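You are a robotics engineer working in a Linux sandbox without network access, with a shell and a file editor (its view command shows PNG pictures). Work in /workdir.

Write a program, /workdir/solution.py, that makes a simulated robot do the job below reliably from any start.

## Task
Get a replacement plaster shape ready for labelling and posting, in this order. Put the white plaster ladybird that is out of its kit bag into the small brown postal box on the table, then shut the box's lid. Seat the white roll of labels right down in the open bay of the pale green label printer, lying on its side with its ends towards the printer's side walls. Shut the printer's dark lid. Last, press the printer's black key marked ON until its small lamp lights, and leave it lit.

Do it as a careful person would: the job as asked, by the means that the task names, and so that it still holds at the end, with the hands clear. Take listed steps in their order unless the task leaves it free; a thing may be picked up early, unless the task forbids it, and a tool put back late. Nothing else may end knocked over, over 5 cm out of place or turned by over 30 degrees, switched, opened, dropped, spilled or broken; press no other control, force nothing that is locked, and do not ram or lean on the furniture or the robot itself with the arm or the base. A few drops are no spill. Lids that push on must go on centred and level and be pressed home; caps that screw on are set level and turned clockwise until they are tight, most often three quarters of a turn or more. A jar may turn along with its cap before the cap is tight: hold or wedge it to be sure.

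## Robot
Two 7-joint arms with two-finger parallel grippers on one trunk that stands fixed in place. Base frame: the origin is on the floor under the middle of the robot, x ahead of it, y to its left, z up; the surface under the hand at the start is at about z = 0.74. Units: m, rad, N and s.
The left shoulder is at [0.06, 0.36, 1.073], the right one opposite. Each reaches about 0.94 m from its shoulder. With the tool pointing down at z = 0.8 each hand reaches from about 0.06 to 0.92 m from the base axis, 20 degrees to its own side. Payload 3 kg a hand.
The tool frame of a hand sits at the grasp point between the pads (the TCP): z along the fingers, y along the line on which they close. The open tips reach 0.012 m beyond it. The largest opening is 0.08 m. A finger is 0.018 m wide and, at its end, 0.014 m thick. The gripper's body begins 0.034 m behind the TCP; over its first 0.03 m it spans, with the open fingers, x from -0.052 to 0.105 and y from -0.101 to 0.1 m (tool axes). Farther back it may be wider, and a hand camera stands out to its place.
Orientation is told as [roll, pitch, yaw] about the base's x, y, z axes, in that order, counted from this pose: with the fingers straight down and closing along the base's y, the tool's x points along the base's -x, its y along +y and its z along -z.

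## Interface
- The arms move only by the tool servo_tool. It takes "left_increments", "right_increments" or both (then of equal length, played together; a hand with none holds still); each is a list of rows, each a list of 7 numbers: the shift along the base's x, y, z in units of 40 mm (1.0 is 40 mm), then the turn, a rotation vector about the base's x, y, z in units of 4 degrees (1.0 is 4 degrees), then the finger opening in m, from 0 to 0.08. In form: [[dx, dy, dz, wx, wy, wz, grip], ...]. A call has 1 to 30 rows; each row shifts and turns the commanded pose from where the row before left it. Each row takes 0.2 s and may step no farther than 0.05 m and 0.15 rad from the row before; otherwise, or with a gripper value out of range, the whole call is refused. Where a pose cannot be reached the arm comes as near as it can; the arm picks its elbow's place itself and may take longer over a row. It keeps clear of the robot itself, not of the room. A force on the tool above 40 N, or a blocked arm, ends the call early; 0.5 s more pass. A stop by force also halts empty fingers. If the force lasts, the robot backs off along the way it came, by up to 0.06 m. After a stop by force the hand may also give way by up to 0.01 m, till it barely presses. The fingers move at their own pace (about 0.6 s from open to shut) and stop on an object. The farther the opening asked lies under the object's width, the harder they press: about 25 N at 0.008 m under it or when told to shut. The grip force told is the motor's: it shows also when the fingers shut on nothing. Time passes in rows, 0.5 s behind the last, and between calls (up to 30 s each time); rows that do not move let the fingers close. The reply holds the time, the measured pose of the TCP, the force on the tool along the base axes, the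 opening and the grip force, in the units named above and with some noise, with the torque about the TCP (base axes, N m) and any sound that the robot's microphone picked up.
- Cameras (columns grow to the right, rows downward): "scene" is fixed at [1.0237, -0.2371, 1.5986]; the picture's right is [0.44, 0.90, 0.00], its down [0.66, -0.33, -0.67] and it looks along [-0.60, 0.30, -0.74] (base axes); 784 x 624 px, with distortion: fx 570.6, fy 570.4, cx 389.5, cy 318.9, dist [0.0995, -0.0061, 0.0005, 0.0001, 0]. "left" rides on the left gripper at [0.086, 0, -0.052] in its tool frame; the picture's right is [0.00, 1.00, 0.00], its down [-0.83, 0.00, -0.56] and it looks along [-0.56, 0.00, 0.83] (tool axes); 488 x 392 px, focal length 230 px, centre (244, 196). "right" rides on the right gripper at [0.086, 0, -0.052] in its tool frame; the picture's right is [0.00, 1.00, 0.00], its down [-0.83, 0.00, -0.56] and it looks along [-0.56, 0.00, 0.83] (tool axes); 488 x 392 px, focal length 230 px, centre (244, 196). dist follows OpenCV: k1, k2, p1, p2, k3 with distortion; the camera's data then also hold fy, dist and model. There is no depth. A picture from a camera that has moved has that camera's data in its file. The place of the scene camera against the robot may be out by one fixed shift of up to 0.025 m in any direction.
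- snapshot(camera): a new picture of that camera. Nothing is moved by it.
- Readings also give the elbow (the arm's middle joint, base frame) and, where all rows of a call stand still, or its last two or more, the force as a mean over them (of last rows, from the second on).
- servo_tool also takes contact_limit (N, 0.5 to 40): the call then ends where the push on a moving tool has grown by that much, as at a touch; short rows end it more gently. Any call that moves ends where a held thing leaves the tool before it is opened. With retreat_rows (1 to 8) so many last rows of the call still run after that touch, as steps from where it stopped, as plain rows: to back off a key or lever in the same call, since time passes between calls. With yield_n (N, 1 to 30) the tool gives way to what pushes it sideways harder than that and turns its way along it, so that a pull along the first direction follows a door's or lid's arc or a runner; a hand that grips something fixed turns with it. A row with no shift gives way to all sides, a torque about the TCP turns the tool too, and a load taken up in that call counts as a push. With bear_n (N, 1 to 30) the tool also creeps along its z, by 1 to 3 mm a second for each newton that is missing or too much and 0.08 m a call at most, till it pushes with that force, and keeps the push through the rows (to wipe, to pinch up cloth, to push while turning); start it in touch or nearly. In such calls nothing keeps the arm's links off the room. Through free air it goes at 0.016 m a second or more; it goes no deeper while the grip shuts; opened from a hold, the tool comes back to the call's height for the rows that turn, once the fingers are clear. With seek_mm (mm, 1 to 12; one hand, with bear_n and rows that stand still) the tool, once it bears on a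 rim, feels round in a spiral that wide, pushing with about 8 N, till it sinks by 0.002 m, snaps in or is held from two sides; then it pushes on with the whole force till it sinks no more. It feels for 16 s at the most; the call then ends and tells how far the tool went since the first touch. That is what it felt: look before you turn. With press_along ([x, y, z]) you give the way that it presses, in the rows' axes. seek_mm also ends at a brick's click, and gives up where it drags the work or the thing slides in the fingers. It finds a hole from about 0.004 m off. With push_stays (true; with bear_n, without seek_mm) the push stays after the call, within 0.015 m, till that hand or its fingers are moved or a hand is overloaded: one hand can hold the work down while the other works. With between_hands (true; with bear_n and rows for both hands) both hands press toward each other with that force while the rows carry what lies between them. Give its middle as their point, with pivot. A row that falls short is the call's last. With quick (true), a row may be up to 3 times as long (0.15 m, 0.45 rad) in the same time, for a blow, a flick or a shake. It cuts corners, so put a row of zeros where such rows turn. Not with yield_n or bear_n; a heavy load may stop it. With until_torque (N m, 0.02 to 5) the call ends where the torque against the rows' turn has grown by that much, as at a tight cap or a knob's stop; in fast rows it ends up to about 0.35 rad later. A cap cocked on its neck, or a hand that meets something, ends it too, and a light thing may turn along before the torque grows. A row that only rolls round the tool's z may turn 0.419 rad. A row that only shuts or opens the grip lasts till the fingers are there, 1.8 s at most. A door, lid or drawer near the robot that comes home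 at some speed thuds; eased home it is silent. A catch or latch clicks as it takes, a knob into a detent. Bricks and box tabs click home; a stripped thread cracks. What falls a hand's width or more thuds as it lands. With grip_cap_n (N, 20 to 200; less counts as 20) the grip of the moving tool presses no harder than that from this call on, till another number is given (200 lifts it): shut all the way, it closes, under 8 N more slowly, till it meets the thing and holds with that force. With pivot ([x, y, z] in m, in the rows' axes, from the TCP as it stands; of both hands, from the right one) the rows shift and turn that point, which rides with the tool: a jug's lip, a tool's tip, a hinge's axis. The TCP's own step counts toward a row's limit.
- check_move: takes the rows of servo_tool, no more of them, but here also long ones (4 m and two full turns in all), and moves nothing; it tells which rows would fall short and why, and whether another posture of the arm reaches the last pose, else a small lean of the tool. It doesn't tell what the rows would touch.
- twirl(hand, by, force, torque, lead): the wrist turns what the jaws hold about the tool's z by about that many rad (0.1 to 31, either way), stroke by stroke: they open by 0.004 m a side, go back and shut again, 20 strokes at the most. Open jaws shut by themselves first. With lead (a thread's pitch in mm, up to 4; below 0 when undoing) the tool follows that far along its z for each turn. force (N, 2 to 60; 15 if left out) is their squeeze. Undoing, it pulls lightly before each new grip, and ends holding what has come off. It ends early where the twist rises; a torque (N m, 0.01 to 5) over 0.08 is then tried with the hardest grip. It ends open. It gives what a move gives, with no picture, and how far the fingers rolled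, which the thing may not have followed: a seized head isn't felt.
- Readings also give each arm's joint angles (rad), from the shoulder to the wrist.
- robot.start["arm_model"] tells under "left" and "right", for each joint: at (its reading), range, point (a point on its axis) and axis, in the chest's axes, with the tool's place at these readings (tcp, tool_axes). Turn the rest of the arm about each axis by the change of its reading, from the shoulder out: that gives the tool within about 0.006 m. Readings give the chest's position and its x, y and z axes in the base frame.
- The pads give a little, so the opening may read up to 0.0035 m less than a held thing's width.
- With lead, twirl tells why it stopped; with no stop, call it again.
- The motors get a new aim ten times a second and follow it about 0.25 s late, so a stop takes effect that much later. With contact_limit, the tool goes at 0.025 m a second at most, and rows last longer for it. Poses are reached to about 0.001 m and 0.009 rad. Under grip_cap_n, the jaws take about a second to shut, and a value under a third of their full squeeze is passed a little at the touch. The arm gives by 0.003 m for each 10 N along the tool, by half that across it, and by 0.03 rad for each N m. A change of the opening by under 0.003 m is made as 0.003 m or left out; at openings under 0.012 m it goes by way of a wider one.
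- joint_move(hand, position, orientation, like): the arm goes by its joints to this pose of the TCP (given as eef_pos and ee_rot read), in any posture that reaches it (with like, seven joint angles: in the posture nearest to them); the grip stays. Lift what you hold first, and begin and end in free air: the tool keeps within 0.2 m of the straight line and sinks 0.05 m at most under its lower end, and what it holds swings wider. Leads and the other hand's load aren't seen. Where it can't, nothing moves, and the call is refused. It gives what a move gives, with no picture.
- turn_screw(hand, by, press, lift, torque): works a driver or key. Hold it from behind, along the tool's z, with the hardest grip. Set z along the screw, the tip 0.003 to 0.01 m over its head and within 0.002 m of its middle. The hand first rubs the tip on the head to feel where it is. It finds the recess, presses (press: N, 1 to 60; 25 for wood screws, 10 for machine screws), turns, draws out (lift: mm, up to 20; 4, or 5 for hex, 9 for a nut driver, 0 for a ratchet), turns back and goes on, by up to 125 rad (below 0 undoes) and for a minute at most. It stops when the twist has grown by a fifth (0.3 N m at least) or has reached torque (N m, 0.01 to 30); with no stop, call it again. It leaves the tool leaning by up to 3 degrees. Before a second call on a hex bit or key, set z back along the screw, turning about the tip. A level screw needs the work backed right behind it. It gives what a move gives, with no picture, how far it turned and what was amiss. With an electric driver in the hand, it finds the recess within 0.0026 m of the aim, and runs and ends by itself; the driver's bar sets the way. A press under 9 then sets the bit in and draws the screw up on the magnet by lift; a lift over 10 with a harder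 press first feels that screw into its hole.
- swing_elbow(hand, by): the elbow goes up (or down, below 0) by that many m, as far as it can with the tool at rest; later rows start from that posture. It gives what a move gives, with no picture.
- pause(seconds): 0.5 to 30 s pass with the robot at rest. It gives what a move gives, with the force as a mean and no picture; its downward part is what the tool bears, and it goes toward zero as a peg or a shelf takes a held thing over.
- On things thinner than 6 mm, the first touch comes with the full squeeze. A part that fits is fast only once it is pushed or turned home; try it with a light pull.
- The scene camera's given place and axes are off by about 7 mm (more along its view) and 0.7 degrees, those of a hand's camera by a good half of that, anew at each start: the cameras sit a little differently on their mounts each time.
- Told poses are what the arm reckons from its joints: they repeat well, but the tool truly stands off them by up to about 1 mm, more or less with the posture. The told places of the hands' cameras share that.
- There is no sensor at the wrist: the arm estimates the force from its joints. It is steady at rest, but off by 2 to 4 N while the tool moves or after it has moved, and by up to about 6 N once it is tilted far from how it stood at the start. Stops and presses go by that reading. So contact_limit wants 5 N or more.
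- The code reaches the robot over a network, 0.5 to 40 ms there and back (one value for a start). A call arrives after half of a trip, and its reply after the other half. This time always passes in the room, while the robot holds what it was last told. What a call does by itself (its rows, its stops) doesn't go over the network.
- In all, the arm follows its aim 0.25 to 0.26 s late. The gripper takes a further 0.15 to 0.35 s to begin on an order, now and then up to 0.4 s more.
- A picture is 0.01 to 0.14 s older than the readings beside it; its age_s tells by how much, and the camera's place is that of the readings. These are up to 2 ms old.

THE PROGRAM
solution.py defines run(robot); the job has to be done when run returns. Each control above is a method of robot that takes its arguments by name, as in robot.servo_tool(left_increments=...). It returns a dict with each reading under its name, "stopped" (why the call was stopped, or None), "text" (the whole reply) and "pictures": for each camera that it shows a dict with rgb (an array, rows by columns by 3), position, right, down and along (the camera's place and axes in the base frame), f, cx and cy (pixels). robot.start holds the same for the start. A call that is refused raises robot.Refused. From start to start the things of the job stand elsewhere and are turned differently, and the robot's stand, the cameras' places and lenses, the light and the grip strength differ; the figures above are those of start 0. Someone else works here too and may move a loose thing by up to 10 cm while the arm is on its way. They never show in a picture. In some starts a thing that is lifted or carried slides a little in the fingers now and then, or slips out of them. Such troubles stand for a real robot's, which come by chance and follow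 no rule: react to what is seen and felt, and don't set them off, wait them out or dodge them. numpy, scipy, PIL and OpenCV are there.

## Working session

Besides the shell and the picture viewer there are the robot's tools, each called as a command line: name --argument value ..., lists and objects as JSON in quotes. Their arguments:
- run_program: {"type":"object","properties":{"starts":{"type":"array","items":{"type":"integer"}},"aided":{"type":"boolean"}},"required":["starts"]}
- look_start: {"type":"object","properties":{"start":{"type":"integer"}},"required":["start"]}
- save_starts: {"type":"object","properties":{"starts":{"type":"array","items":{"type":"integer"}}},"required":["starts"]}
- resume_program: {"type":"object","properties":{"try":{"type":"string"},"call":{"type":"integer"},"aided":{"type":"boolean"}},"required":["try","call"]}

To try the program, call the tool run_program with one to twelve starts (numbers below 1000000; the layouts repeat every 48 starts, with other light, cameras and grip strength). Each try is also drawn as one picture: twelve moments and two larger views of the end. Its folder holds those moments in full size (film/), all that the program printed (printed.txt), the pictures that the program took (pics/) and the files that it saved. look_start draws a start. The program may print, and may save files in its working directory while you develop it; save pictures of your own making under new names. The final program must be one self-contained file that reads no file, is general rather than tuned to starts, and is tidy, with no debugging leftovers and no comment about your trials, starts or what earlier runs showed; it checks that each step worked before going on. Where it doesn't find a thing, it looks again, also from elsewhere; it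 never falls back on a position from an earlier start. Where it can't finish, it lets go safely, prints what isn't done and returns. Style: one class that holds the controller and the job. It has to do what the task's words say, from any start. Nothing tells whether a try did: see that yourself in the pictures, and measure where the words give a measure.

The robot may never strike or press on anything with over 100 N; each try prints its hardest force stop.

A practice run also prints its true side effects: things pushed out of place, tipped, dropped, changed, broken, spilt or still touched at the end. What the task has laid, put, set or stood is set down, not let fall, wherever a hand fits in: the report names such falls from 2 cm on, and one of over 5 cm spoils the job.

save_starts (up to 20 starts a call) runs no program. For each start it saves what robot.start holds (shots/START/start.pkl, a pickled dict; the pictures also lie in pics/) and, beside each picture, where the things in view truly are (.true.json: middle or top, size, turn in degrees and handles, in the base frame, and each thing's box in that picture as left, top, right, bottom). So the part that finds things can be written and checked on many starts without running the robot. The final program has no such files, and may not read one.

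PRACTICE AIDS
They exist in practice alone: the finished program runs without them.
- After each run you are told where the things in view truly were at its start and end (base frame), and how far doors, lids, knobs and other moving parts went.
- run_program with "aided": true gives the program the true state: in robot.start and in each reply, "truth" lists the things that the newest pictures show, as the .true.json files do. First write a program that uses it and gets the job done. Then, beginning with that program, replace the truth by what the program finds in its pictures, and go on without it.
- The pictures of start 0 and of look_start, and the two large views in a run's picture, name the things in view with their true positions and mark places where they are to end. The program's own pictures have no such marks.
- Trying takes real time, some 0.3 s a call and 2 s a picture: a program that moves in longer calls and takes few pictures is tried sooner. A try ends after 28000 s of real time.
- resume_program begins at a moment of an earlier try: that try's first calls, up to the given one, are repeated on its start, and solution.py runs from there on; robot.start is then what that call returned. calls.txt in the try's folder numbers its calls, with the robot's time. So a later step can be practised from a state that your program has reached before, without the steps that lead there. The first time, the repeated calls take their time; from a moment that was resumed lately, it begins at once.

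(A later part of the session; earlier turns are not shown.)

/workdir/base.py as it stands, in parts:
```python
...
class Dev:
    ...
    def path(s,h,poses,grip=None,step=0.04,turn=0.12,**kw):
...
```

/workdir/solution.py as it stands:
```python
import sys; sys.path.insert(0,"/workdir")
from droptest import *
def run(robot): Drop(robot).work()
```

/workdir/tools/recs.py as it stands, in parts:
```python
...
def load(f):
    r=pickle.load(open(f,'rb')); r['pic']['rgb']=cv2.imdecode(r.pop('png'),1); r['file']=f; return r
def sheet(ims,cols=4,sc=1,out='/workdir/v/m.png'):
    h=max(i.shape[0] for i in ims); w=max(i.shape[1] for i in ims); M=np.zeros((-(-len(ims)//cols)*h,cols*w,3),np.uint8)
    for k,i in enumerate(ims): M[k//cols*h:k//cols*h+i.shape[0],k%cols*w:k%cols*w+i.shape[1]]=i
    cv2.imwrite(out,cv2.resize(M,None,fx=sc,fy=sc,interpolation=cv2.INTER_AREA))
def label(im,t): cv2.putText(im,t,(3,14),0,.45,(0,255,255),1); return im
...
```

run_program --starts '[1,3,4,6,12,15,16,27]' --aided true

```text
start 1: the program ran to its end; ended at 93 s after 42 calls; force stops 0; side effects: none; picture: runs/025_start1/film.png
truly, at the start (base frame, m): plaster ladybird middle [0.778, 0.22, 0.746], turned -106.0 degrees; postal box top [0.448, -0.073, 0.743], turned -3.0 degrees; postal box lid middle [0.454, 0.042, 0.845], turned to 130.0 degrees (shut 0.0, open 130.0); label roll middle [0.782, 0.077, 0.764], turned 44.0 degrees; label roll bay top [0.616, 0.024, 0.752], turned 76.0 degrees; printer lid middle [0.565, 0.037, 0.848], turned to 110.0 degrees (shut 0.0, open 110.0); printer power key middle [0.662, -0.019, 0.81], slid to -0.0 (shut 0.0, open 0.002); printer print key middle [0.676, 0.039, 0.81], slid to -0.0 (shut 0.0, open 0.002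); label printer middle [0.656, 0.014, 0.775], turned 76.0 degrees; postal box middle [0.448, -0.073, 0.762], turned -3.0 degrees; ink pad lid middle [0.797, -0.486, 0.755], turned to -0.0 degrees (shut 0.0, open 165.0); peach paint lid middle [0.872, 0.331, 0.756], turned to -0.0 degrees (shut 0.0, open 150.0); rubber stamp middle [0.891, -0.424, 0.779], turned -135.0 degrees; plaster heart ring middle [0.83, 0.391, 0.747], turned -134.0 degrees; ink pad middle [0.799, -0.488, 0.747], turned -135.0 degrees; red and pink paint strip middle [0.809, 0.418, 0.748], turned -142.0 degrees
truly, at the end (base frame, m): plaster ladybird middle [0.778, 0.22, 0.746], turned -106.0 degrees; postal box top [0.448, -0.073, 0.743], turned -3.0 degrees; postal box lid middle [0.454, 0.042, 0.845], turned to 130.0 degrees (shut 0.0, open 130.0); label roll middle [0.614, 0.004, 0.784], turned -23.0 degrees; label roll bay top [0.616, 0.024, 0.752], turned 76.0 degrees; printer lid middle [0.565, 0.037, 0.848], turned to 110.0 degrees (shut 0.0, open 110.0); printer power key middle [0.662, -0.019, 0.81], slid to -0.0 (shut 0.0, open 0.002); printer print key middle [0.676, 0.039, 0.81], slid to -0.0 (shut 0.0, open 0.002); label printer middle [0.656, 0.014, 0.775], turned 76.0 degrees; postal box middle [0.448, -0.073, 0.762], turned -3.0 degrees; mini paint brush middle [0.909, 0.011, 0.742], turned -132.0 degrees; mini paint brush middle [0.927, -0.013, 0.742], turned -140.0 degrees; mini paint brush middle [0.945, -0.037, 0.742], turned -127.0 degrees; mini paint brush middle [0.964, -0.061, 0.742], turned -137.0 degrees
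truly, parts that move: postal box lid turns from 0 (shut) to 130 (open) degrees: 130 at the start, 130 to 130 on the way, 130 at the end; printer lid turns from 0 (shut) to 110 (open) degrees: 110 at the start, 110 to 110 on the way, 110 at the end; printer power key slides from 0 (shut) to 2 (open) mm: -0 at the start, -0 to -0 on the way, -0 at the end; printer print key slides from 0 (shut) to 2 (open) mm: -0 at the start, -0 to -0 on the way, -0 at the end; ink pad lid turns from 0 (shut) to 165 (open) degrees: -0 at the start, -0 to -0 on the way, -0 at the end; peach paint lid turns from 0 (shut) to 150 (open) degrees: -0 at the start, -0 to -0 on the way, -0 at the end; blue paint lid turns from 0 (shut) to 150 (open) degrees: -0 at the start, -0 to -0 on the way, -0 at the end
  STOP t62 [] stopped in row 15 (left hand): the held thing left the tool; the commanded pose is now the measured one [ 0.743  0.089  0.888 -1.586  0.002  0.017] 0.0000
DROP p9 3/41 rows at [ 0.025 -0.003  0.12 ] yaw 0 -> [ 0.093 -0.105  0.024] yaw -72 True
DROP p13 3/31 rows at [ 0.027 -0.003  0.114] yaw 0 -> [-0.02  -0.001  0.044] yaw 81 True

start 3: the program ran to its end; ended at 91 s after 31 calls; force stops 0; side effects: none; picture: runs/025_start3/film.png
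truly, at the start (base frame, m): plaster ladybird middle [0.795, 0.202, 0.746], turned -102.0 degrees; postal box top [0.473, -0.163, 0.743], turned 79.0 degrees; postal box lid middle [0.36, -0.142, 0.845], turned to 130.0 degrees (shut 0.0, open 130.0); label roll middle [0.827, -0.011, 0.764], turned 175.0 degrees; label roll bay top [0.605, 0.075, 0.752], turned 106.0 degrees; printer lid middle [0.554, 0.06, 0.848], turned to 110.0 degrees (shut 0.0, open 110.0); printer power key middle [0.666, 0.061, 0.81], slid to -0.0 (shut 0.0, open 0.002); postal box middle [0.473, -0.163, 0.762], turned 79.0 degrees; printer print key middle [0.649, 0.118, 0.81], slid to -0.0 (shut 0.0, open 0.002); label printer middle [0.644, 0.086, 0.775], turned 106.0 degrees
truly, at the end (base frame, m): plaster ladybird middle [0.795, 0.202, 0.746], turned -102.0 degrees; postal box top [0.473, -0.163, 0.743], turned 79.0 degrees; postal box lid middle [0.36, -0.142, 0.845], turned to 130.0 degrees (shut 0.0, open 130.0); label roll middle [0.613, 0.071, 0.784], turned 52.0 degrees; printer lid middle [0.554, 0.06, 0.848], turned to 110.0 degrees (shut 0.0, open 110.0); printer power key middle [0.666, 0.061, 0.81], slid to -0.0 (shut 0.0, open 0.002); printer print key middle [0.649, 0.118, 0.81], slid to -0.0 (shut 0.0, open 0.002); label printer middle [0.644, 0.086, 0.775], turned 106.0 degrees; postal box middle [0.473, -0.163, 0.762], turned 79.0 degrees; mini paint brush middle [0.944, -0.025, 0.742], turned -132.0 degrees; pink paint lid middle [0.83, 0.372, 0.756], turned to -0.0 degrees (shut 0.0, open 150.0); plaster heart ring middle [0.866, 0.355, 0.747], turned -134.0 degrees
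truly, parts that move: postal box lid turns from 0 (shut) to 130 (open) degrees: 130 at the start, 130 to 130 on the way, 130 at the end; printer lid turns from 0 (shut) to 110 (open) degrees: 110 at the start, 110 to 110 on the way, 110 at the end; printer power key slides from 0 (shut) to 2 (open) mm: -0 at the start, -0 to -0 on the way, -0 at the end; printer print key slides from 0 (shut) to 2 (open) mm: -0 at the start, -0 to -0 on the way, -0 at the end; pink paint lid turns from 0 (shut) to 150 (open) degrees: -0 at the start, -0 to -0 on the way, -0 at the end; kitchen scale tare button slides from 0 (shut) to 2 (open) mm: -0 at the start, -0 to -0 on the way, -0 at the end; self-seal flap turns from 0 (shut) to 165 (open) degrees: 0 at the start, 0 to 0 on the way, 0 at the end
DROP p9 4/73 rows at [-0.04  -0.003  0.114] yaw -0 -> [-0.006 -0.007  0.044] yaw -55 True

start 4: the program ran to its end; ended at 75 s after 29 calls; force stops 0; side effects: none; picture: runs/025_start4/film.png
truly, at the start (base frame, m): plaster ladybird middle [0.497, 0.03, 0.746], turned -176.0 degrees; postal box top [0.4, -0.088, 0.743], turned -132.0 degrees; postal box lid middle [0.486, -0.165, 0.845], turned to 130.0 degrees (shut 0.0, open 130.0); label roll middle [0.735, 0.157, 0.764], turned 152.0 degrees; label roll bay top [0.622, -0.027, 0.752], turned 150.0 degrees; printer lid middle [0.596, -0.072, 0.848], turned to 110.0 degrees (shut 0.0, open 110.0); printer power key middle [0.675, 0.006, 0.81], slid to -0.0 (shut 0.0, open 0.002); printer print key middle [0.623, 0.036, 0.81], slid to -0.0 (shut 0.0, open 0.002); label printer middle [0.642, 0.009, 0.775], turned 150.0 degrees; postal box middle [0.4, -0.088, 0.762], turned -132.0 degrees
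truly, at the end (base frame, m): plaster ladybird middle [0.497, 0.03, 0.746], turned -176.0 degrees; postal box top [0.4, -0.088, 0.743], turned -132.0 degrees; postal box lid middle [0.486, -0.165, 0.845], turned to 130.0 degrees (shut 0.0, open 130.0); label roll middle [0.634, -0.029, 0.784], turned 39.0 degrees; label roll bay top [0.622, -0.027, 0.752], turned 150.0 degrees; printer lid middle [0.596, -0.072, 0.848], turned to 110.0 degrees (shut 0.0, open 110.0); printer power key middle [0.675, 0.006, 0.81], slid to -0.0 (shut 0.0, open 0.002); printer print key middle [0.623, 0.036, 0.81], slid to -0.0 (shut 0.0, open 0.002); label printer middle [0.642, 0.009, 0.775], turned 150.0 degrees; postal box middle [0.4, -0.088, 0.762], turned -132.0 degrees; mini paint brush middle [0.873, 0.046, 0.742], turned -132.0 degrees; mini paint brush middle [0.892, 0.022, 0.742], turned -140.0 degrees; mini paint brush middle [0.91, -0.002, 0.742], turned -127.0 degrees; mini paint brush middle [0.928, -0.026, 0.742], turned -137.0 degrees
truly, parts that move: postal box lid turns from 0 (shut) to 130 (open) degrees: 130 at the start, 130 to 130 on the way, 130 at the end; printer lid turns from 0 (shut) to 110 (open) degrees: 110 at the start, 110 to 110 on the way, 110 at the end; printer power key slides from 0 (shut) to 2 (open) mm: -0 at the start, -0 to -0 on the way, -0 at the end; printer print key slides from 0 (shut) to 2 (open) mm: -0 at the start, -0 to -0 on the way, -0 at the end; kitchen scale tare button slides from 0 (shut) to 2 (open) mm: -0 at the start, -0 to -0 on the way, -0 at the end; blue paint lid turns from 0 (shut) to 150 (open) degrees: -0 at the start, -0 to -0 on the way, -0 at the end; peach paint lid turns from 0 (shut) to 150 (open) degrees: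 -0 at the start, -0 to -0 on the way, -0 at the end; self-seal flap turns from 0 (shut) to 165 (open) degrees: 0 at the start, 0 to 0 on the way, 0 at the end
DROP p9 4/45 rows at [ 0.035 -0.003  0.114] yaw 0 -> [-0.011 -0.004  0.044] yaw 68 True

start 6: the program ran to its end; ended at 100 s after 45 calls; force stops 0; side effects: none; picture: runs/025_start6/film.png
truly, at the start (base frame, m): plaster ladybird middle [0.568, 0.181, 0.746], turned -96.0 degrees; postal box top [0.46, -0.105, 0.743], turned 126.0 degrees; postal box lid middle [0.367, -0.173, 0.845], turned to 130.0 degrees (shut 0.0, open 130.0); label roll middle [0.839, 0.223, 0.764], turned -6.0 degrees; label roll bay top [0.677, 0.123, 0.752], turned 115.0 degrees; printer lid middle [0.629, 0.101, 0.848], turned to 110.0 degrees (shut 0.0, open 110.0); printer power key middle [0.739, 0.119, 0.81], slid to -0.0 (shut 0.0, open 0.002); printer print key middle [0.714, 0.174, 0.81], slid to -0.0 (shut 0.0, open 0.002); label printer middle [0.714, 0.141, 0.775], turned 115.0 degrees; postal box middle [0.46, -0.105, 0.762], turned 126.0 degrees; red and pink paint strip middle [0.844, 0.454, 0.748], turned -142.0 degrees; plaster heart ring middle [0.866, 0.426, 0.747], turned -134.0 degrees
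truly, at the end (base frame, m): plaster ladybird middle [0.568, 0.181, 0.746], turned -96.0 degrees; postal box top [0.46, -0.105, 0.743], turned 126.0 degrees; postal box lid middle [0.367, -0.173, 0.845], turned to 130.0 degrees (shut 0.0, open 130.0); label roll middle [0.635, 0.253, 0.772], turned 96.0 degrees; label roll bay top [0.677, 0.123, 0.752], turned 115.0 degrees; printer lid middle [0.629, 0.101, 0.848], turned to 110.0 degrees (shut 0.0, open 110.0); printer power key middle [0.739, 0.119, 0.81], slid to -0.0 (shut 0.0, open 0.002); printer print key middle [0.714, 0.174, 0.81], slid to -0.0 (shut 0.0, open 0.002); label printer middle [0.714, 0.141, 0.775], turned 115.0 degrees; mini paint brush middle [0.944, 0.046, 0.742], turned -132.0 degrees; mini paint brush middle [0.962, 0.022, 0.742], turned -140.0 degrees; mini paint brush middle [0.981, -0.002, 0.742], turned -127.0 degrees; crimson and blue paint strip middle [0.951, 0.342, 0.766], turned -138.0 degrees; large dotted plaster heart middle [0.97, 0.316, 0.765], turned -134.0 degrees; plaster sweetheart plaque middle [0.935, 0.348, 0.747], turned -134.0 degrees; postal box middle [0.46, -0.105, 0.762], turned 126.0 degrees
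truly, parts that move: postal box lid turns from 0 (shut) to 130 (open) degrees: 130 at the start, 130 to 130 on the way, 130 at the end; printer lid turns from 0 (shut) to 110 (open) degrees: 110 at the start, 110 to 110 on the way, 110 at the end; printer power key slides from 0 (shut) to 2 (open) mm: -0 at the start, -0 to -0 on the way, -0 at the end; printer print key slides from 0 (shut) to 2 (open) mm: -0 at the start, -0 to -0 on the way, -0 at the end; peach paint lid turns from 0 (shut) to 150 (open) degrees: -0 at the start, -0 to -0 on the way, -0 at the end; crimson paint lid turns from 0 (shut) to 150 (open) degrees: -0 at the start, -0 to -0 on the way, -0 at the end; self-seal flap turns from 0 (shut) to 165 (open) degrees: 0 at the start, 0 to 0 on the way, 0 at the end; pink paint lid turns from 0 (shut) to 150 (open) degrees: -0 at the start, -0 to -0 on the way, -0 at the end
  STOP t63 [] stopped in row 14 (left hand): the held thing left the tool; the commanded pose is now the measured one [ 0.71   0.264  0.888 -2.33  -0.021  0.042] 0.0000
DROP p9 4/24 rows at [ 0.081 -0.003  0.12 ] yaw 0 -> [ 0.1   -0.101  0.024] yaw 26 True
  find p10 t71 roll watch/inspect 0.97 [0.728 0.256 2.457] err 2.5 moved 34
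DROP p14 4/52 rows at [ 0.074 -0.003  0.118] yaw 0 -> [ 0.136 -0.017  0.032] yaw -19 True

start 12: the program ran to its end; ended at 68 s after 28 calls; force stops 0; side effects: none; picture: runs/025_start12/film.png
truly, at the start (base frame, m): plaster ladybird middle [0.691, 0.332, 0.746], turned -11.0 degrees; postal box top [0.433, -0.023, 0.743], turned -8.0 degrees; postal box lid middle [0.449, 0.091, 0.845], turned to 130.0 degrees (shut 0.0, open 130.0); label roll middle [0.538, 0.197, 0.764], turned -178.0 degrees; label roll bay top [0.661, 0.004, 0.752], turned -135.0 degrees; printer lid middle [0.698, -0.034, 0.848], turned to 110.0 degrees (shut 0.0, open 110.0); printer power key middle [0.643, 0.064, 0.81], slid to -0.0 (shut 0.0, open 0.002); printer print key middle [0.601, 0.021, 0.81], slid to -0.0 (shut 0.0, open 0.002); postal box middle [0.433, -0.023, 0.762], turned -8.0 degrees; label printer middle [0.632, 0.033, 0.775], turned -135.0 degrees; pink paint lid middle [0.759, 0.443, 0.756], turned to -0.0 degrees (shut 0.0, open 150.0)
truly, at the end (base frame, m): plaster ladybird middle [0.691, 0.332, 0.746], turned -11.0 degrees; postal box top [0.433, -0.023, 0.743], turned -8.0 degrees; postal box lid middle [0.449, 0.091, 0.845], turned to 130.0 degrees (shut 0.0, open 130.0); label roll middle [0.648, -0.008, 0.784], turned -160.0 degrees; label roll bay top [0.661, 0.004, 0.752], turned -135.0 degrees; printer lid middle [0.698, -0.034, 0.848], turned to 110.0 degrees (shut 0.0, open 110.0); printer power key middle [0.643, 0.064, 0.81], slid to -0.0 (shut 0.0, open 0.002); printer print key middle [0.601, 0.021, 0.81], slid to -0.0 (shut 0.0, open 0.002); label printer middle [0.632, 0.033, 0.775], turned -135.0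 degrees; postal box middle [0.433, -0.023, 0.762], turned -8.0 degrees; mini paint brush middle [0.873, 0.046, 0.742], turned -132.0 degrees; mini paint brush middle [0.892, 0.022, 0.742], turned -140.0 degrees; mini paint brush middle [0.91, -0.002, 0.742], turned -127.0 degrees; mini paint brush middle [0.928, -0.026, 0.742], turned -137.0 degrees
truly, parts that move: postal box lid turns from 0 (shut) to 130 (open) degrees: 130 at the start, 130 to 130 on the way, 130 at the end; printer lid turns from 0 (shut) to 110 (open) degrees: 110 at the start, 110 to 110 on the way, 110 at the end; printer power key slides from 0 (shut) to 2 (open) mm: -0 at the start, -0 to -0 on the way, -0 at the end; printer print key slides from 0 (shut) to 2 (open) mm: -0 at the start, -0 to -0 on the way, -0 at the end; pink paint lid turns from 0 (shut) to 150 (open) degrees: -0 at the start, -0 to -0 on the way, -0 at the end; kitchen scale tare button slides from 0 (shut) to 2 (open) mm: -0 at the start, -0 to -0 on the way, -0 at the end; self-seal flap turns from 0 (shut) to 165 (open) degrees: 0 at the start, 0 to 0 on the way, 0 at the end
DROP p9 3/24 rows at [-0.036 -0.003  0.114] yaw 0 -> [ 0.018 -0.001  0.044] yaw -25 True

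start 15: the program ran to its end; ended at 75 s after 29 calls; force stops 0; side effects: none; picture: runs/025_start15/film.png
truly, at the start (base frame, m): plaster ladybird middle [0.585, 0.241, 0.746], turned -141.0 degrees; postal box top [0.397, -0.1, 0.743], turned -129.0 degrees; postal box lid middle [0.486, -0.173, 0.845], turned to 130.0 degrees (shut 0.0, open 130.0); label roll middle [0.74, 0.086, 0.764], turned 83.0 degrees; label roll bay top [0.487, 0.073, 0.752], turned 97.0 degrees; printer lid middle [0.435, 0.067, 0.848], turned to 110.0 degrees (shut 0.0, open 110.0); printer power key middle [0.545, 0.05, 0.81], slid to -0.0 (shut 0.0, open 0.002); printer print key middle [0.538, 0.11, 0.81], slid to -0.0 (shut 0.0, open 0.002); postal box middle [0.397, -0.1, 0.762], turned -129.0 degrees; label printer middle [0.528, 0.078, 0.775], turned 97.0 degrees; ink pad lid middle [0.762, -0.45, 0.755], turned to -0.0 degrees (shut 0.0, open 165.0)
truly, at the end (base frame, m): plaster ladybird middle [0.585, 0.241, 0.746], turned -141.0 degrees; postal box top [0.397, -0.1, 0.743], turned -129.0 degrees; postal box lid middle [0.486, -0.173, 0.845], turned to 130.0 degrees (shut 0.0, open 130.0); label roll middle [0.492, 0.055, 0.784], turned -23.0 degrees; label roll bay top [0.487, 0.073, 0.752], turned 97.0 degrees; printer lid middle [0.435, 0.067, 0.848], turned to 110.0 degrees (shut 0.0, open 110.0); printer power key middle [0.545, 0.05, 0.81], slid to -0.0 (shut 0.0, open 0.002); printer print key middle [0.538, 0.11, 0.81], slid to -0.0 (shut 0.0, open 0.002); label printer middle [0.528, 0.078, 0.775], turned 97.0 degrees; postal box middle [0.397, -0.1, 0.762], turned -129.0 degrees
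truly, parts that move: postal box lid turns from 0 (shut) to 130 (open) degrees: 130 at the start, 130 to 130 on the way, 130 at the end; printer lid turns from 0 (shut) to 110 (open) degrees: 110 at the start, 110 to 110 on the way, 110 at the end; printer power key slides from 0 (shut) to 2 (open) mm: -0 at the start, -0 to -0 on the way, -0 at the end; printer print key slides from 0 (shut) to 2 (open) mm: -0 at the start, -0 to -0 on the way, -0 at the end; ink pad lid turns from 0 (shut) to 165 (open) degrees: -0 at the start, -0 to -0 on the way, -0 at the end; kitchen scale tare button slides from 0 (shut) to 2 (open) mm: -0 at the start, -0 to -0 on the way, -0 at the end; self-seal flap turns from 0 (shut) to 165 (open) degrees: 0 at the start, 0 to 0 on the way, 0 at the end
DROP p9 4/41 rows at [ 0.035 -0.003  0.114] yaw 0 -> [-0.02  -0.003  0.044] yaw 59 True

start 16: the program ran to its end; ended at 78 s after 29 calls; force stops 0; side effects: none; picture: runs/025_start16/film.png
truly, at the start (base frame, m): plaster ladybird middle [0.65, 0.216, 0.746], turned -160.0 degrees; postal box top [0.455, -0.078, 0.743], turned 26.0 degrees; postal box lid middle [0.405, 0.026, 0.845], turned to 130.0 degrees (shut 0.0, open 130.0); label roll middle [0.756, 0.245, 0.764], turned 132.0 degrees; label roll bay top [0.639, -0.013, 0.752], turned 86.0 degrees; printer lid middle [0.586, -0.01, 0.848], turned to 110.0 degrees (shut 0.0, open 110.0); printer power key middle [0.692, -0.047, 0.81], slid to -0.0 (shut 0.0, open 0.002); postal box middle [0.455, -0.078, 0.762], turned 26.0 degrees; printer print key middle [0.696, 0.013, 0.81], slid to -0.0 (shut 0.0, open 0.002); label printer middle [0.68, -0.016, 0.775], turned 86.0 degrees; pink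 paint lid middle [0.759, 0.443, 0.756], turned to -0.0 degrees (shut 0.0, open 150.0); plaster heart ring middle [0.795, 0.426, 0.747], turned -134.0 degrees; red and pink paint strip middle [0.774, 0.454, 0.748], turned -142.0 degrees; ring painting kit middle [0.799, 0.432, 0.749], turned -137.0 degrees; self-seal flap middle [0.834, 0.392, 0.749], turned to 0.0 degrees (shut 0.0, open 165.0)
truly, at the end (base frame, m): plaster ladybird middle [0.65, 0.216, 0.746], turned -160.0 degrees; postal box top [0.455, -0.078, 0.743], turned 26.0 degrees; postal box lid middle [0.405, 0.026, 0.845], turned to 130.0 degrees (shut 0.0, open 130.0); label roll middle [0.668, 0.118, 0.772], turned -87.0 degrees; label roll bay top [0.639, -0.013, 0.752], turned 87.0 degrees; printer lid middle [0.586, -0.01, 0.848], turned to 110.0 degrees (shut 0.0, open 110.0); printer power key middle [0.692, -0.047, 0.81], slid to -0.0 (shut 0.0, open 0.002); printer print key middle [0.696, 0.013, 0.81], slid to -0.0 (shut 0.0, open 0.002); label printer middle [0.68, -0.016, 0.775], turned 87.0 degrees; postal box middle [0.455, -0.078, 0.762], turned 26.0 degrees; mini paint brush middle [0.873, 0.046, 0.742], turned -132.0 degrees; mini paint brush middle [0.892, 0.022, 0.742], turned -140.0 degrees; mini paint brush middle [0.91, -0.002, 0.742], turned -127.0 degrees; mini paint brush middle [0.928, -0.026, 0.742], turned -137.0 degrees; kitchen scale tare button middle [1.018, -0.035, 0.759], slid to -0.0 (shut 0.0, open 0.002)
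truly, parts that move: postal box lid turns from 0 (shut) to 130 (open) degrees: 130 at the start, 130 to 130 on the way, 130 at the end; printer lid turns from 0 (shut) to 110 (open) degrees: 110 at the start, 110 to 110 on the way, 110 at the end; printer power key slides from 0 (shut) to 2 (open) mm: -0 at the start, -0 to -0 on the way, -0 at the end; printer print key slides from 0 (shut) to 2 (open) mm: -0 at the start, -0 to -0 on the way, -0 at the end; pink paint lid turns from 0 (shut) to 150 (open) degrees: -0 at the start, -0 to -0 on the way, -0 at the end; self-seal flap turns from 0 (shut) to 165 (open) degrees: 0 at the start, 0 to 0 on the way, 0 at the end; kitchen scale tare button slides from 0 (shut) to 2 (open) mm: -0 at the start, -0 to -0 on the way, -0 at the end; blue paint lid turns from 0 (shut) to 150 (open) degrees: -0 at the start, -0 to -0 on the way, -0 at the end
  STOP t71 [] stopped in row 19 (left hand): the held thing left the tool; the commanded pose is now the measured one [ 0.652  0.061  0.883 -3.21   0.007  0.075] 0.0504
DROP p9 3/52 rows at [ 0.078 -0.003  0.114] yaw 0 -> [ 0.133 -0.02   0.032] yaw 7 True

start 27: the program ran to its end; ended at 68 s after 30 calls; force stops 0; side effects: none; picture: runs/025_start27/film.png
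truly, at the start (base frame, m): plaster ladybird middle [0.783, 0.329, 0.746], turned 92.0 degrees; postal box top [0.477, -0.099, 0.743], turned 123.0 degrees; postal box lid middle [0.379, -0.161, 0.845], turned to 130.0 degrees (shut 0.0, open 130.0); label roll middle [0.704, 0.239, 0.764], turned -107.0 degrees; label roll bay top [0.586, 0.111, 0.752], turned 16.0 degrees; printer lid middle [0.572, 0.162, 0.848], turned to 110.0 degrees (shut 0.0, open 110.0); printer power key middle [0.573, 0.05, 0.81], slid to -0.0 (shut 0.0, open 0.002); printer print key middle [0.63, 0.067, 0.81], slid to -0.0 (shut 0.0, open 0.002); postal box middle [0.477, -0.099, 0.762], turned 123.0 degrees; label printer middle [0.598, 0.071, 0.775], turned 16.0 degrees
truly, at the end (base frame, m): plaster ladybird middle [0.783, 0.329, 0.746], turned 92.0 degrees; postal box top [0.477, -0.099, 0.743], turned 123.0 degrees; postal box lid middle [0.379, -0.161, 0.845], turned to 130.0 degrees (shut 0.0, open 130.0); label roll middle [0.573, 0.105, 0.784], turned -58.0 degrees; label roll bay top [0.586, 0.111, 0.752], turned 16.0 degrees; printer lid middle [0.572, 0.162, 0.848], turned to 110.0 degrees (shut 0.0, open 110.0); printer power key middle [0.573, 0.05, 0.81], slid to -0.0 (shut 0.0, open 0.002); printer print key middle [0.63, 0.067, 0.81], slid to -0.0 (shut 0.0, open 0.002); label printer middle [0.598, 0.071, 0.775], turned 16.0 degrees; postal box middle [0.477, -0.099, 0.762], turned 123.0 degrees; mini paint brush middle [0.944, 0.046, 0.742], turned -132.0 degrees
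truly, parts that move: postal box lid turns from 0 (shut) to 130 (open) degrees: 130 at the start, 130 to 130 on the way, 130 at the end; printer lid turns from 0 (shut) to 110 (open) degrees: 110 at the start, 110 to 110 on the way, 110 at the end; printer power key slides from 0 (shut) to 2 (open) mm: -0 at the start, -0 to -0 on the way, -0 at the end; printer print key slides from 0 (shut) to 2 (open) mm: -0 at the start, -0 to -0 on the way, -0 at the end; blue paint lid turns from 0 (shut) to 150 (open) degrees: -0 at the start, -0 to -0 on the way, -0 at the end; peach paint lid turns from 0 (shut) to 150 (open) degrees: -0 at the start, -0 to -0 on the way, -0 at the end; pink paint lid turns from 0 (shut) to 150 (open) degrees: -0 at the start, -0 to -0 on the way, -0 at the end; self-seal flap turns from 0 (shut) to 165 (open) degrees: 0 at the start, 0 to 0 on the way, 0 at the end
  find p5 t44 printer watch/inspect/find_things None  err 0.0 moved 0
DROP p10 3/26 rows at [ 0.034 -0.003  0.121] yaw 0 -> [-0.014 -0.002  0.044] yaw -74 True
```

```bash
cd /workdir; cp good_v1.py solution.py
grep -l "left the tool" runs/0*/log.txt runs/0*/printed.txt 2>/dev/null | cut -d/ -f2 | sort -u | tr '\n' ' '; echo; grep -l "slipped out" runs/0*/printed.txt | cut -d/ -f2 | tr '\n' ' '; echo; ls -d runs/0* | cut -c6-8 | uniq -c | tr '\n' ' '; echo
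python3 - <<'E'
import sys,pickle,glob,cv2,numpy as np; sys.path[:0]=['/workdir','/workdir/tools']
from recs import sheet,label
ims=[]
for d in sorted(glob.glob('runs/02[45]*')):
    for f in sorted(glob.glob(d+'/p[0-9]*.pkl')):
        r=pickle.load(open(f,'rb')); t=r['truth'].get('label roll')
        if t and t['centre'][2]>.768:
            if not r['held']:
                print(f,t['centre'],t.get('tilt'),t.get('box')); im=cv2.imdecode(r['png'],1)[:,:,::-1].copy(); ims.append(label(im,f[5:-4]))
sheet(ims,4,1)
E
cat tools/recs.py; cat tools/viseval.py | head -40
```

```text
019_start48 019_start55 020_start75 022_start92 024_start15 024_start16 025_start1 025_start16 025_start6 
019_start48 019_start55 020_start73 020_start74 020_start75 020_start76 020_start78 020_start80 022_start92 023_start239 023_start245 
      1 002       1 005       1 006       1 007       1 008       2 009      12 010       3 011      12 012       1 013       1 014       1 015       1 016       1 017       1 018      12 019       8 020       4 021      12 022      12 023      10 024       8 025 
runs/024_start0/p014.pkl [0.608, 0.262, 0.834] 22 None
runs/024_start1/p011.pkl [0.659, 0.023, 0.834] 156 None
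runs/024_start13/p011.pkl [0.663, -0.011, 0.784] 90 None
runs/024_start15/p009.pkl [0.643, 0.083, 0.774] 22 None
runs/024_start16/p014.pkl [0.611, 0.099, 0.772] 90 None
runs/024_start3/p014.pkl [0.64, 0.055, 0.834] 68 None
runs/024_start4/p014.pkl [0.623, -0.038, 0.776] 70 None
runs/024_start6/p009.pkl [0.668, 0.12, 0.776] 68 None
runs/024_start9/p009.pkl [0.696, -0.196, 0.776] 83 None
runs/025_start1/p013.pkl [0.614, 0.004, 0.784] 90 None
runs/025_start12/p009.pkl [0.648, -0.008, 0.784] 90 None
runs/025_start15/p009.pkl [0.492, 0.055, 0.784] 90 None
runs/025_start16/p009.pkl [0.668, 0.118, 0.772] 90 None
runs/025_start27/p010.pkl [0.573, 0.105, 0.784] 90 None
runs/025_start3/p009.pkl [0.613, 0.071, 0.784] 90 None
runs/025_start4/p009.pkl [0.634, -0.029, 0.784] 90 None
runs/025_start6/p014.pkl [0.635, 0.253, 0.772] 90 None
import sys,glob,pickle; sys.path[:0]=['/workdir','/workdir/tools']
import numpy as np,cv2
def load(f):
    r=pickle.load(open(f,'rb')); r['pic']['rgb']=cv2.imdecode(r.pop('png'),1); r['file']=f; return r
def sheet(ims,cols=4,sc=1,out='/workdir/v/m.png'):
    h=max(i.shape[0] for i in ims); w=max(i.shape[1] for i in ims); M=np.zeros((-(-len(ims)//cols)*h,cols*w,3),np.uint8)
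    for k,i in enumerate(ims): M[k//cols*h:k//cols*h+i.shape[0],k%cols*w:k%cols*w+i.shape[1]]=i
    cv2.imwrite(out,cv2.resize(M,None,fx=sc,fy=sc,interpolation=cv2.INTER_AREA))
def label(im,t): cv2.putText(im,t,(3,14),0,.45,(0,255,255),1); return im
if __name__=='__main__':
    fs=sorted(glob.glob(sys.argv[1]+'/p[0-9]*.pkl')); fs=fs[int(sys.argv[2]):int(sys.argv[3])] if sys.argv[2:] else fs
    sheet([label(np.ascontiguousarray(r['pic']['rgb'][...,::-1]),r['file'][-7:-4]+' '+' '.join(r['chain'][::-1])) for r in map(load,fs)],5,.8)
from data import *; import time, multiprocessing as mp
cv2.setNumThreads(1)
def fake(r):
    J=Job.__new__(Job); J.places=dict(r['places']); J.lids=dict(r['lids']); J.held=None; return J
def do(run):
    rows=[]; job.SEEN=0
    for r in run_recs(run):
        for k in wanted(r):
            if KINDS and k not in KINDS: continue
            J=fake(r); glob_='survey' in r['chain'] or 'search' in r['chain']; K=places(r['known'])
            if glob_ and 'kinds' not in r: J.places={n:K[n] for n in (('printer','box') if k in HULLS else ('printer',) if k=='box' else ()) if n in K}
            rng=np.random.default_rng(len(rows)); near=None if glob_ else r['places'][k]+rng.normal(0,1,3)*[.002,.002,.02]
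            t0=time.time(); s=J.find(k,r['picture'],near); dt=time.time()-t0; t=r['true'].get(k)
            if t is None and k in K and k in BODIES: t=K[k]
            tl=r['tlid'].get(k,0); sc=s.score if s else 0
            e=err(k,s.place,t) if s and t is not None else (9,0)
            le=0; dbg=None
            if s and k in LIDS and e[0]<.01 and not glob_ and 'inspect' in r['chain']:
                J.places[k]=s.place; J.lids[k]=0; J.gauge_lid(k,r['picture']); dbg=J.dbg; le=(J.lids[k]-tl)/DEG
            q=s.place if s else t if t is not None else np.array([.6,0,0])
            ed=moved(own_edges(r['picture'],k,q,J.lids.get(k),floor_of(r,k,q)),turn(q[2]),origin_of(q))
            d=np.zeros(3)
            if s and t is not None: d=(origin_of(s.place)-origin_of(t))@(r['picture'].axes@CAMERA_AXES.T)
            rows.append(dict(k=k,name=r['name'],glob=glob_,sc=sc,e=e,le=le,dt=dt,d=d,there=t is not None,chain=r['chain'][:2],dbg=dbg,tl=tl,
                im=thumb(r,k,q,ed,'%s %s|%.2f %.1fmm %.1fd lid%+.0f'%(r['name'],r['chain'][0][:8],sc,e[0]*1000,e[1],le))))
    return rows
if __name__=='__main__':
    KINDS=[a for a in sys.argv[1:] if a in PLANES]; pats=[a for a in sys.argv[1:] if a not in PLANES] or ['runs/0[1-9]*']
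    with mp.Pool(2) as pool: rows=sum(pool.map(do,[r for p in pats for r in runs(p)]),[])
    pickle.dump(rows,open('v/eval.pkl','wb')); bad=[]
    for k in KINDS or PLANES:
        for g in (True,False):
            R=[r for r in rows if r['k']==k and r['glob']==g]; ok=[r for r in R if r['e'][0]<.01 and r['e'][1]<12]; no=[r for r in R if not (r['e'][0]<.01 and r['e'][1]<12)]
            if not ok: continue
            print(k,'global' if g else 'near',len(ok),'/',len(R),'dt %.2f'%np.mean([r['dt'] for r in R]),'score',np.percentile([r['sc'] for r in ok],[0,5,50]).round(2),'mm',(np.percentile([r['e'][0] for r in ok],[50,95,100])*1000).round(1),'deg',np.percentile([r['e'][1] for r in ok],[50,95,100]).round(1),'bias',(np.mean([r['d'] for r in ok],0)*1000).round(1),'lid',np.sort(np.abs([r['le'] for r in ok]))[-4:].round(),'false',np.sort([r['sc'] for r in no])[::-1][:5].round(2))
            D=[r for r in ok if r['dbg']]
            if D: print('   lid shut: best open score',np.sort([r['dbg'][0] for r in D if r['tl']<.05])[-5:].round(2),'open:',np.sort([r['dbg'][0] for r in D if r['tl']>.05])[:8].round(2),'true shut angles',sorted({round(r['tl']/DEG,1) for r in D}))
            if g:
                best={}
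                for r in R: n=r['name'].split('/')[0]; best.setdefault(n,[0,0]); i=0 if any(r is o for o in ok) else 1; best[n][i]=max(best[n][i],r['sc'])
```

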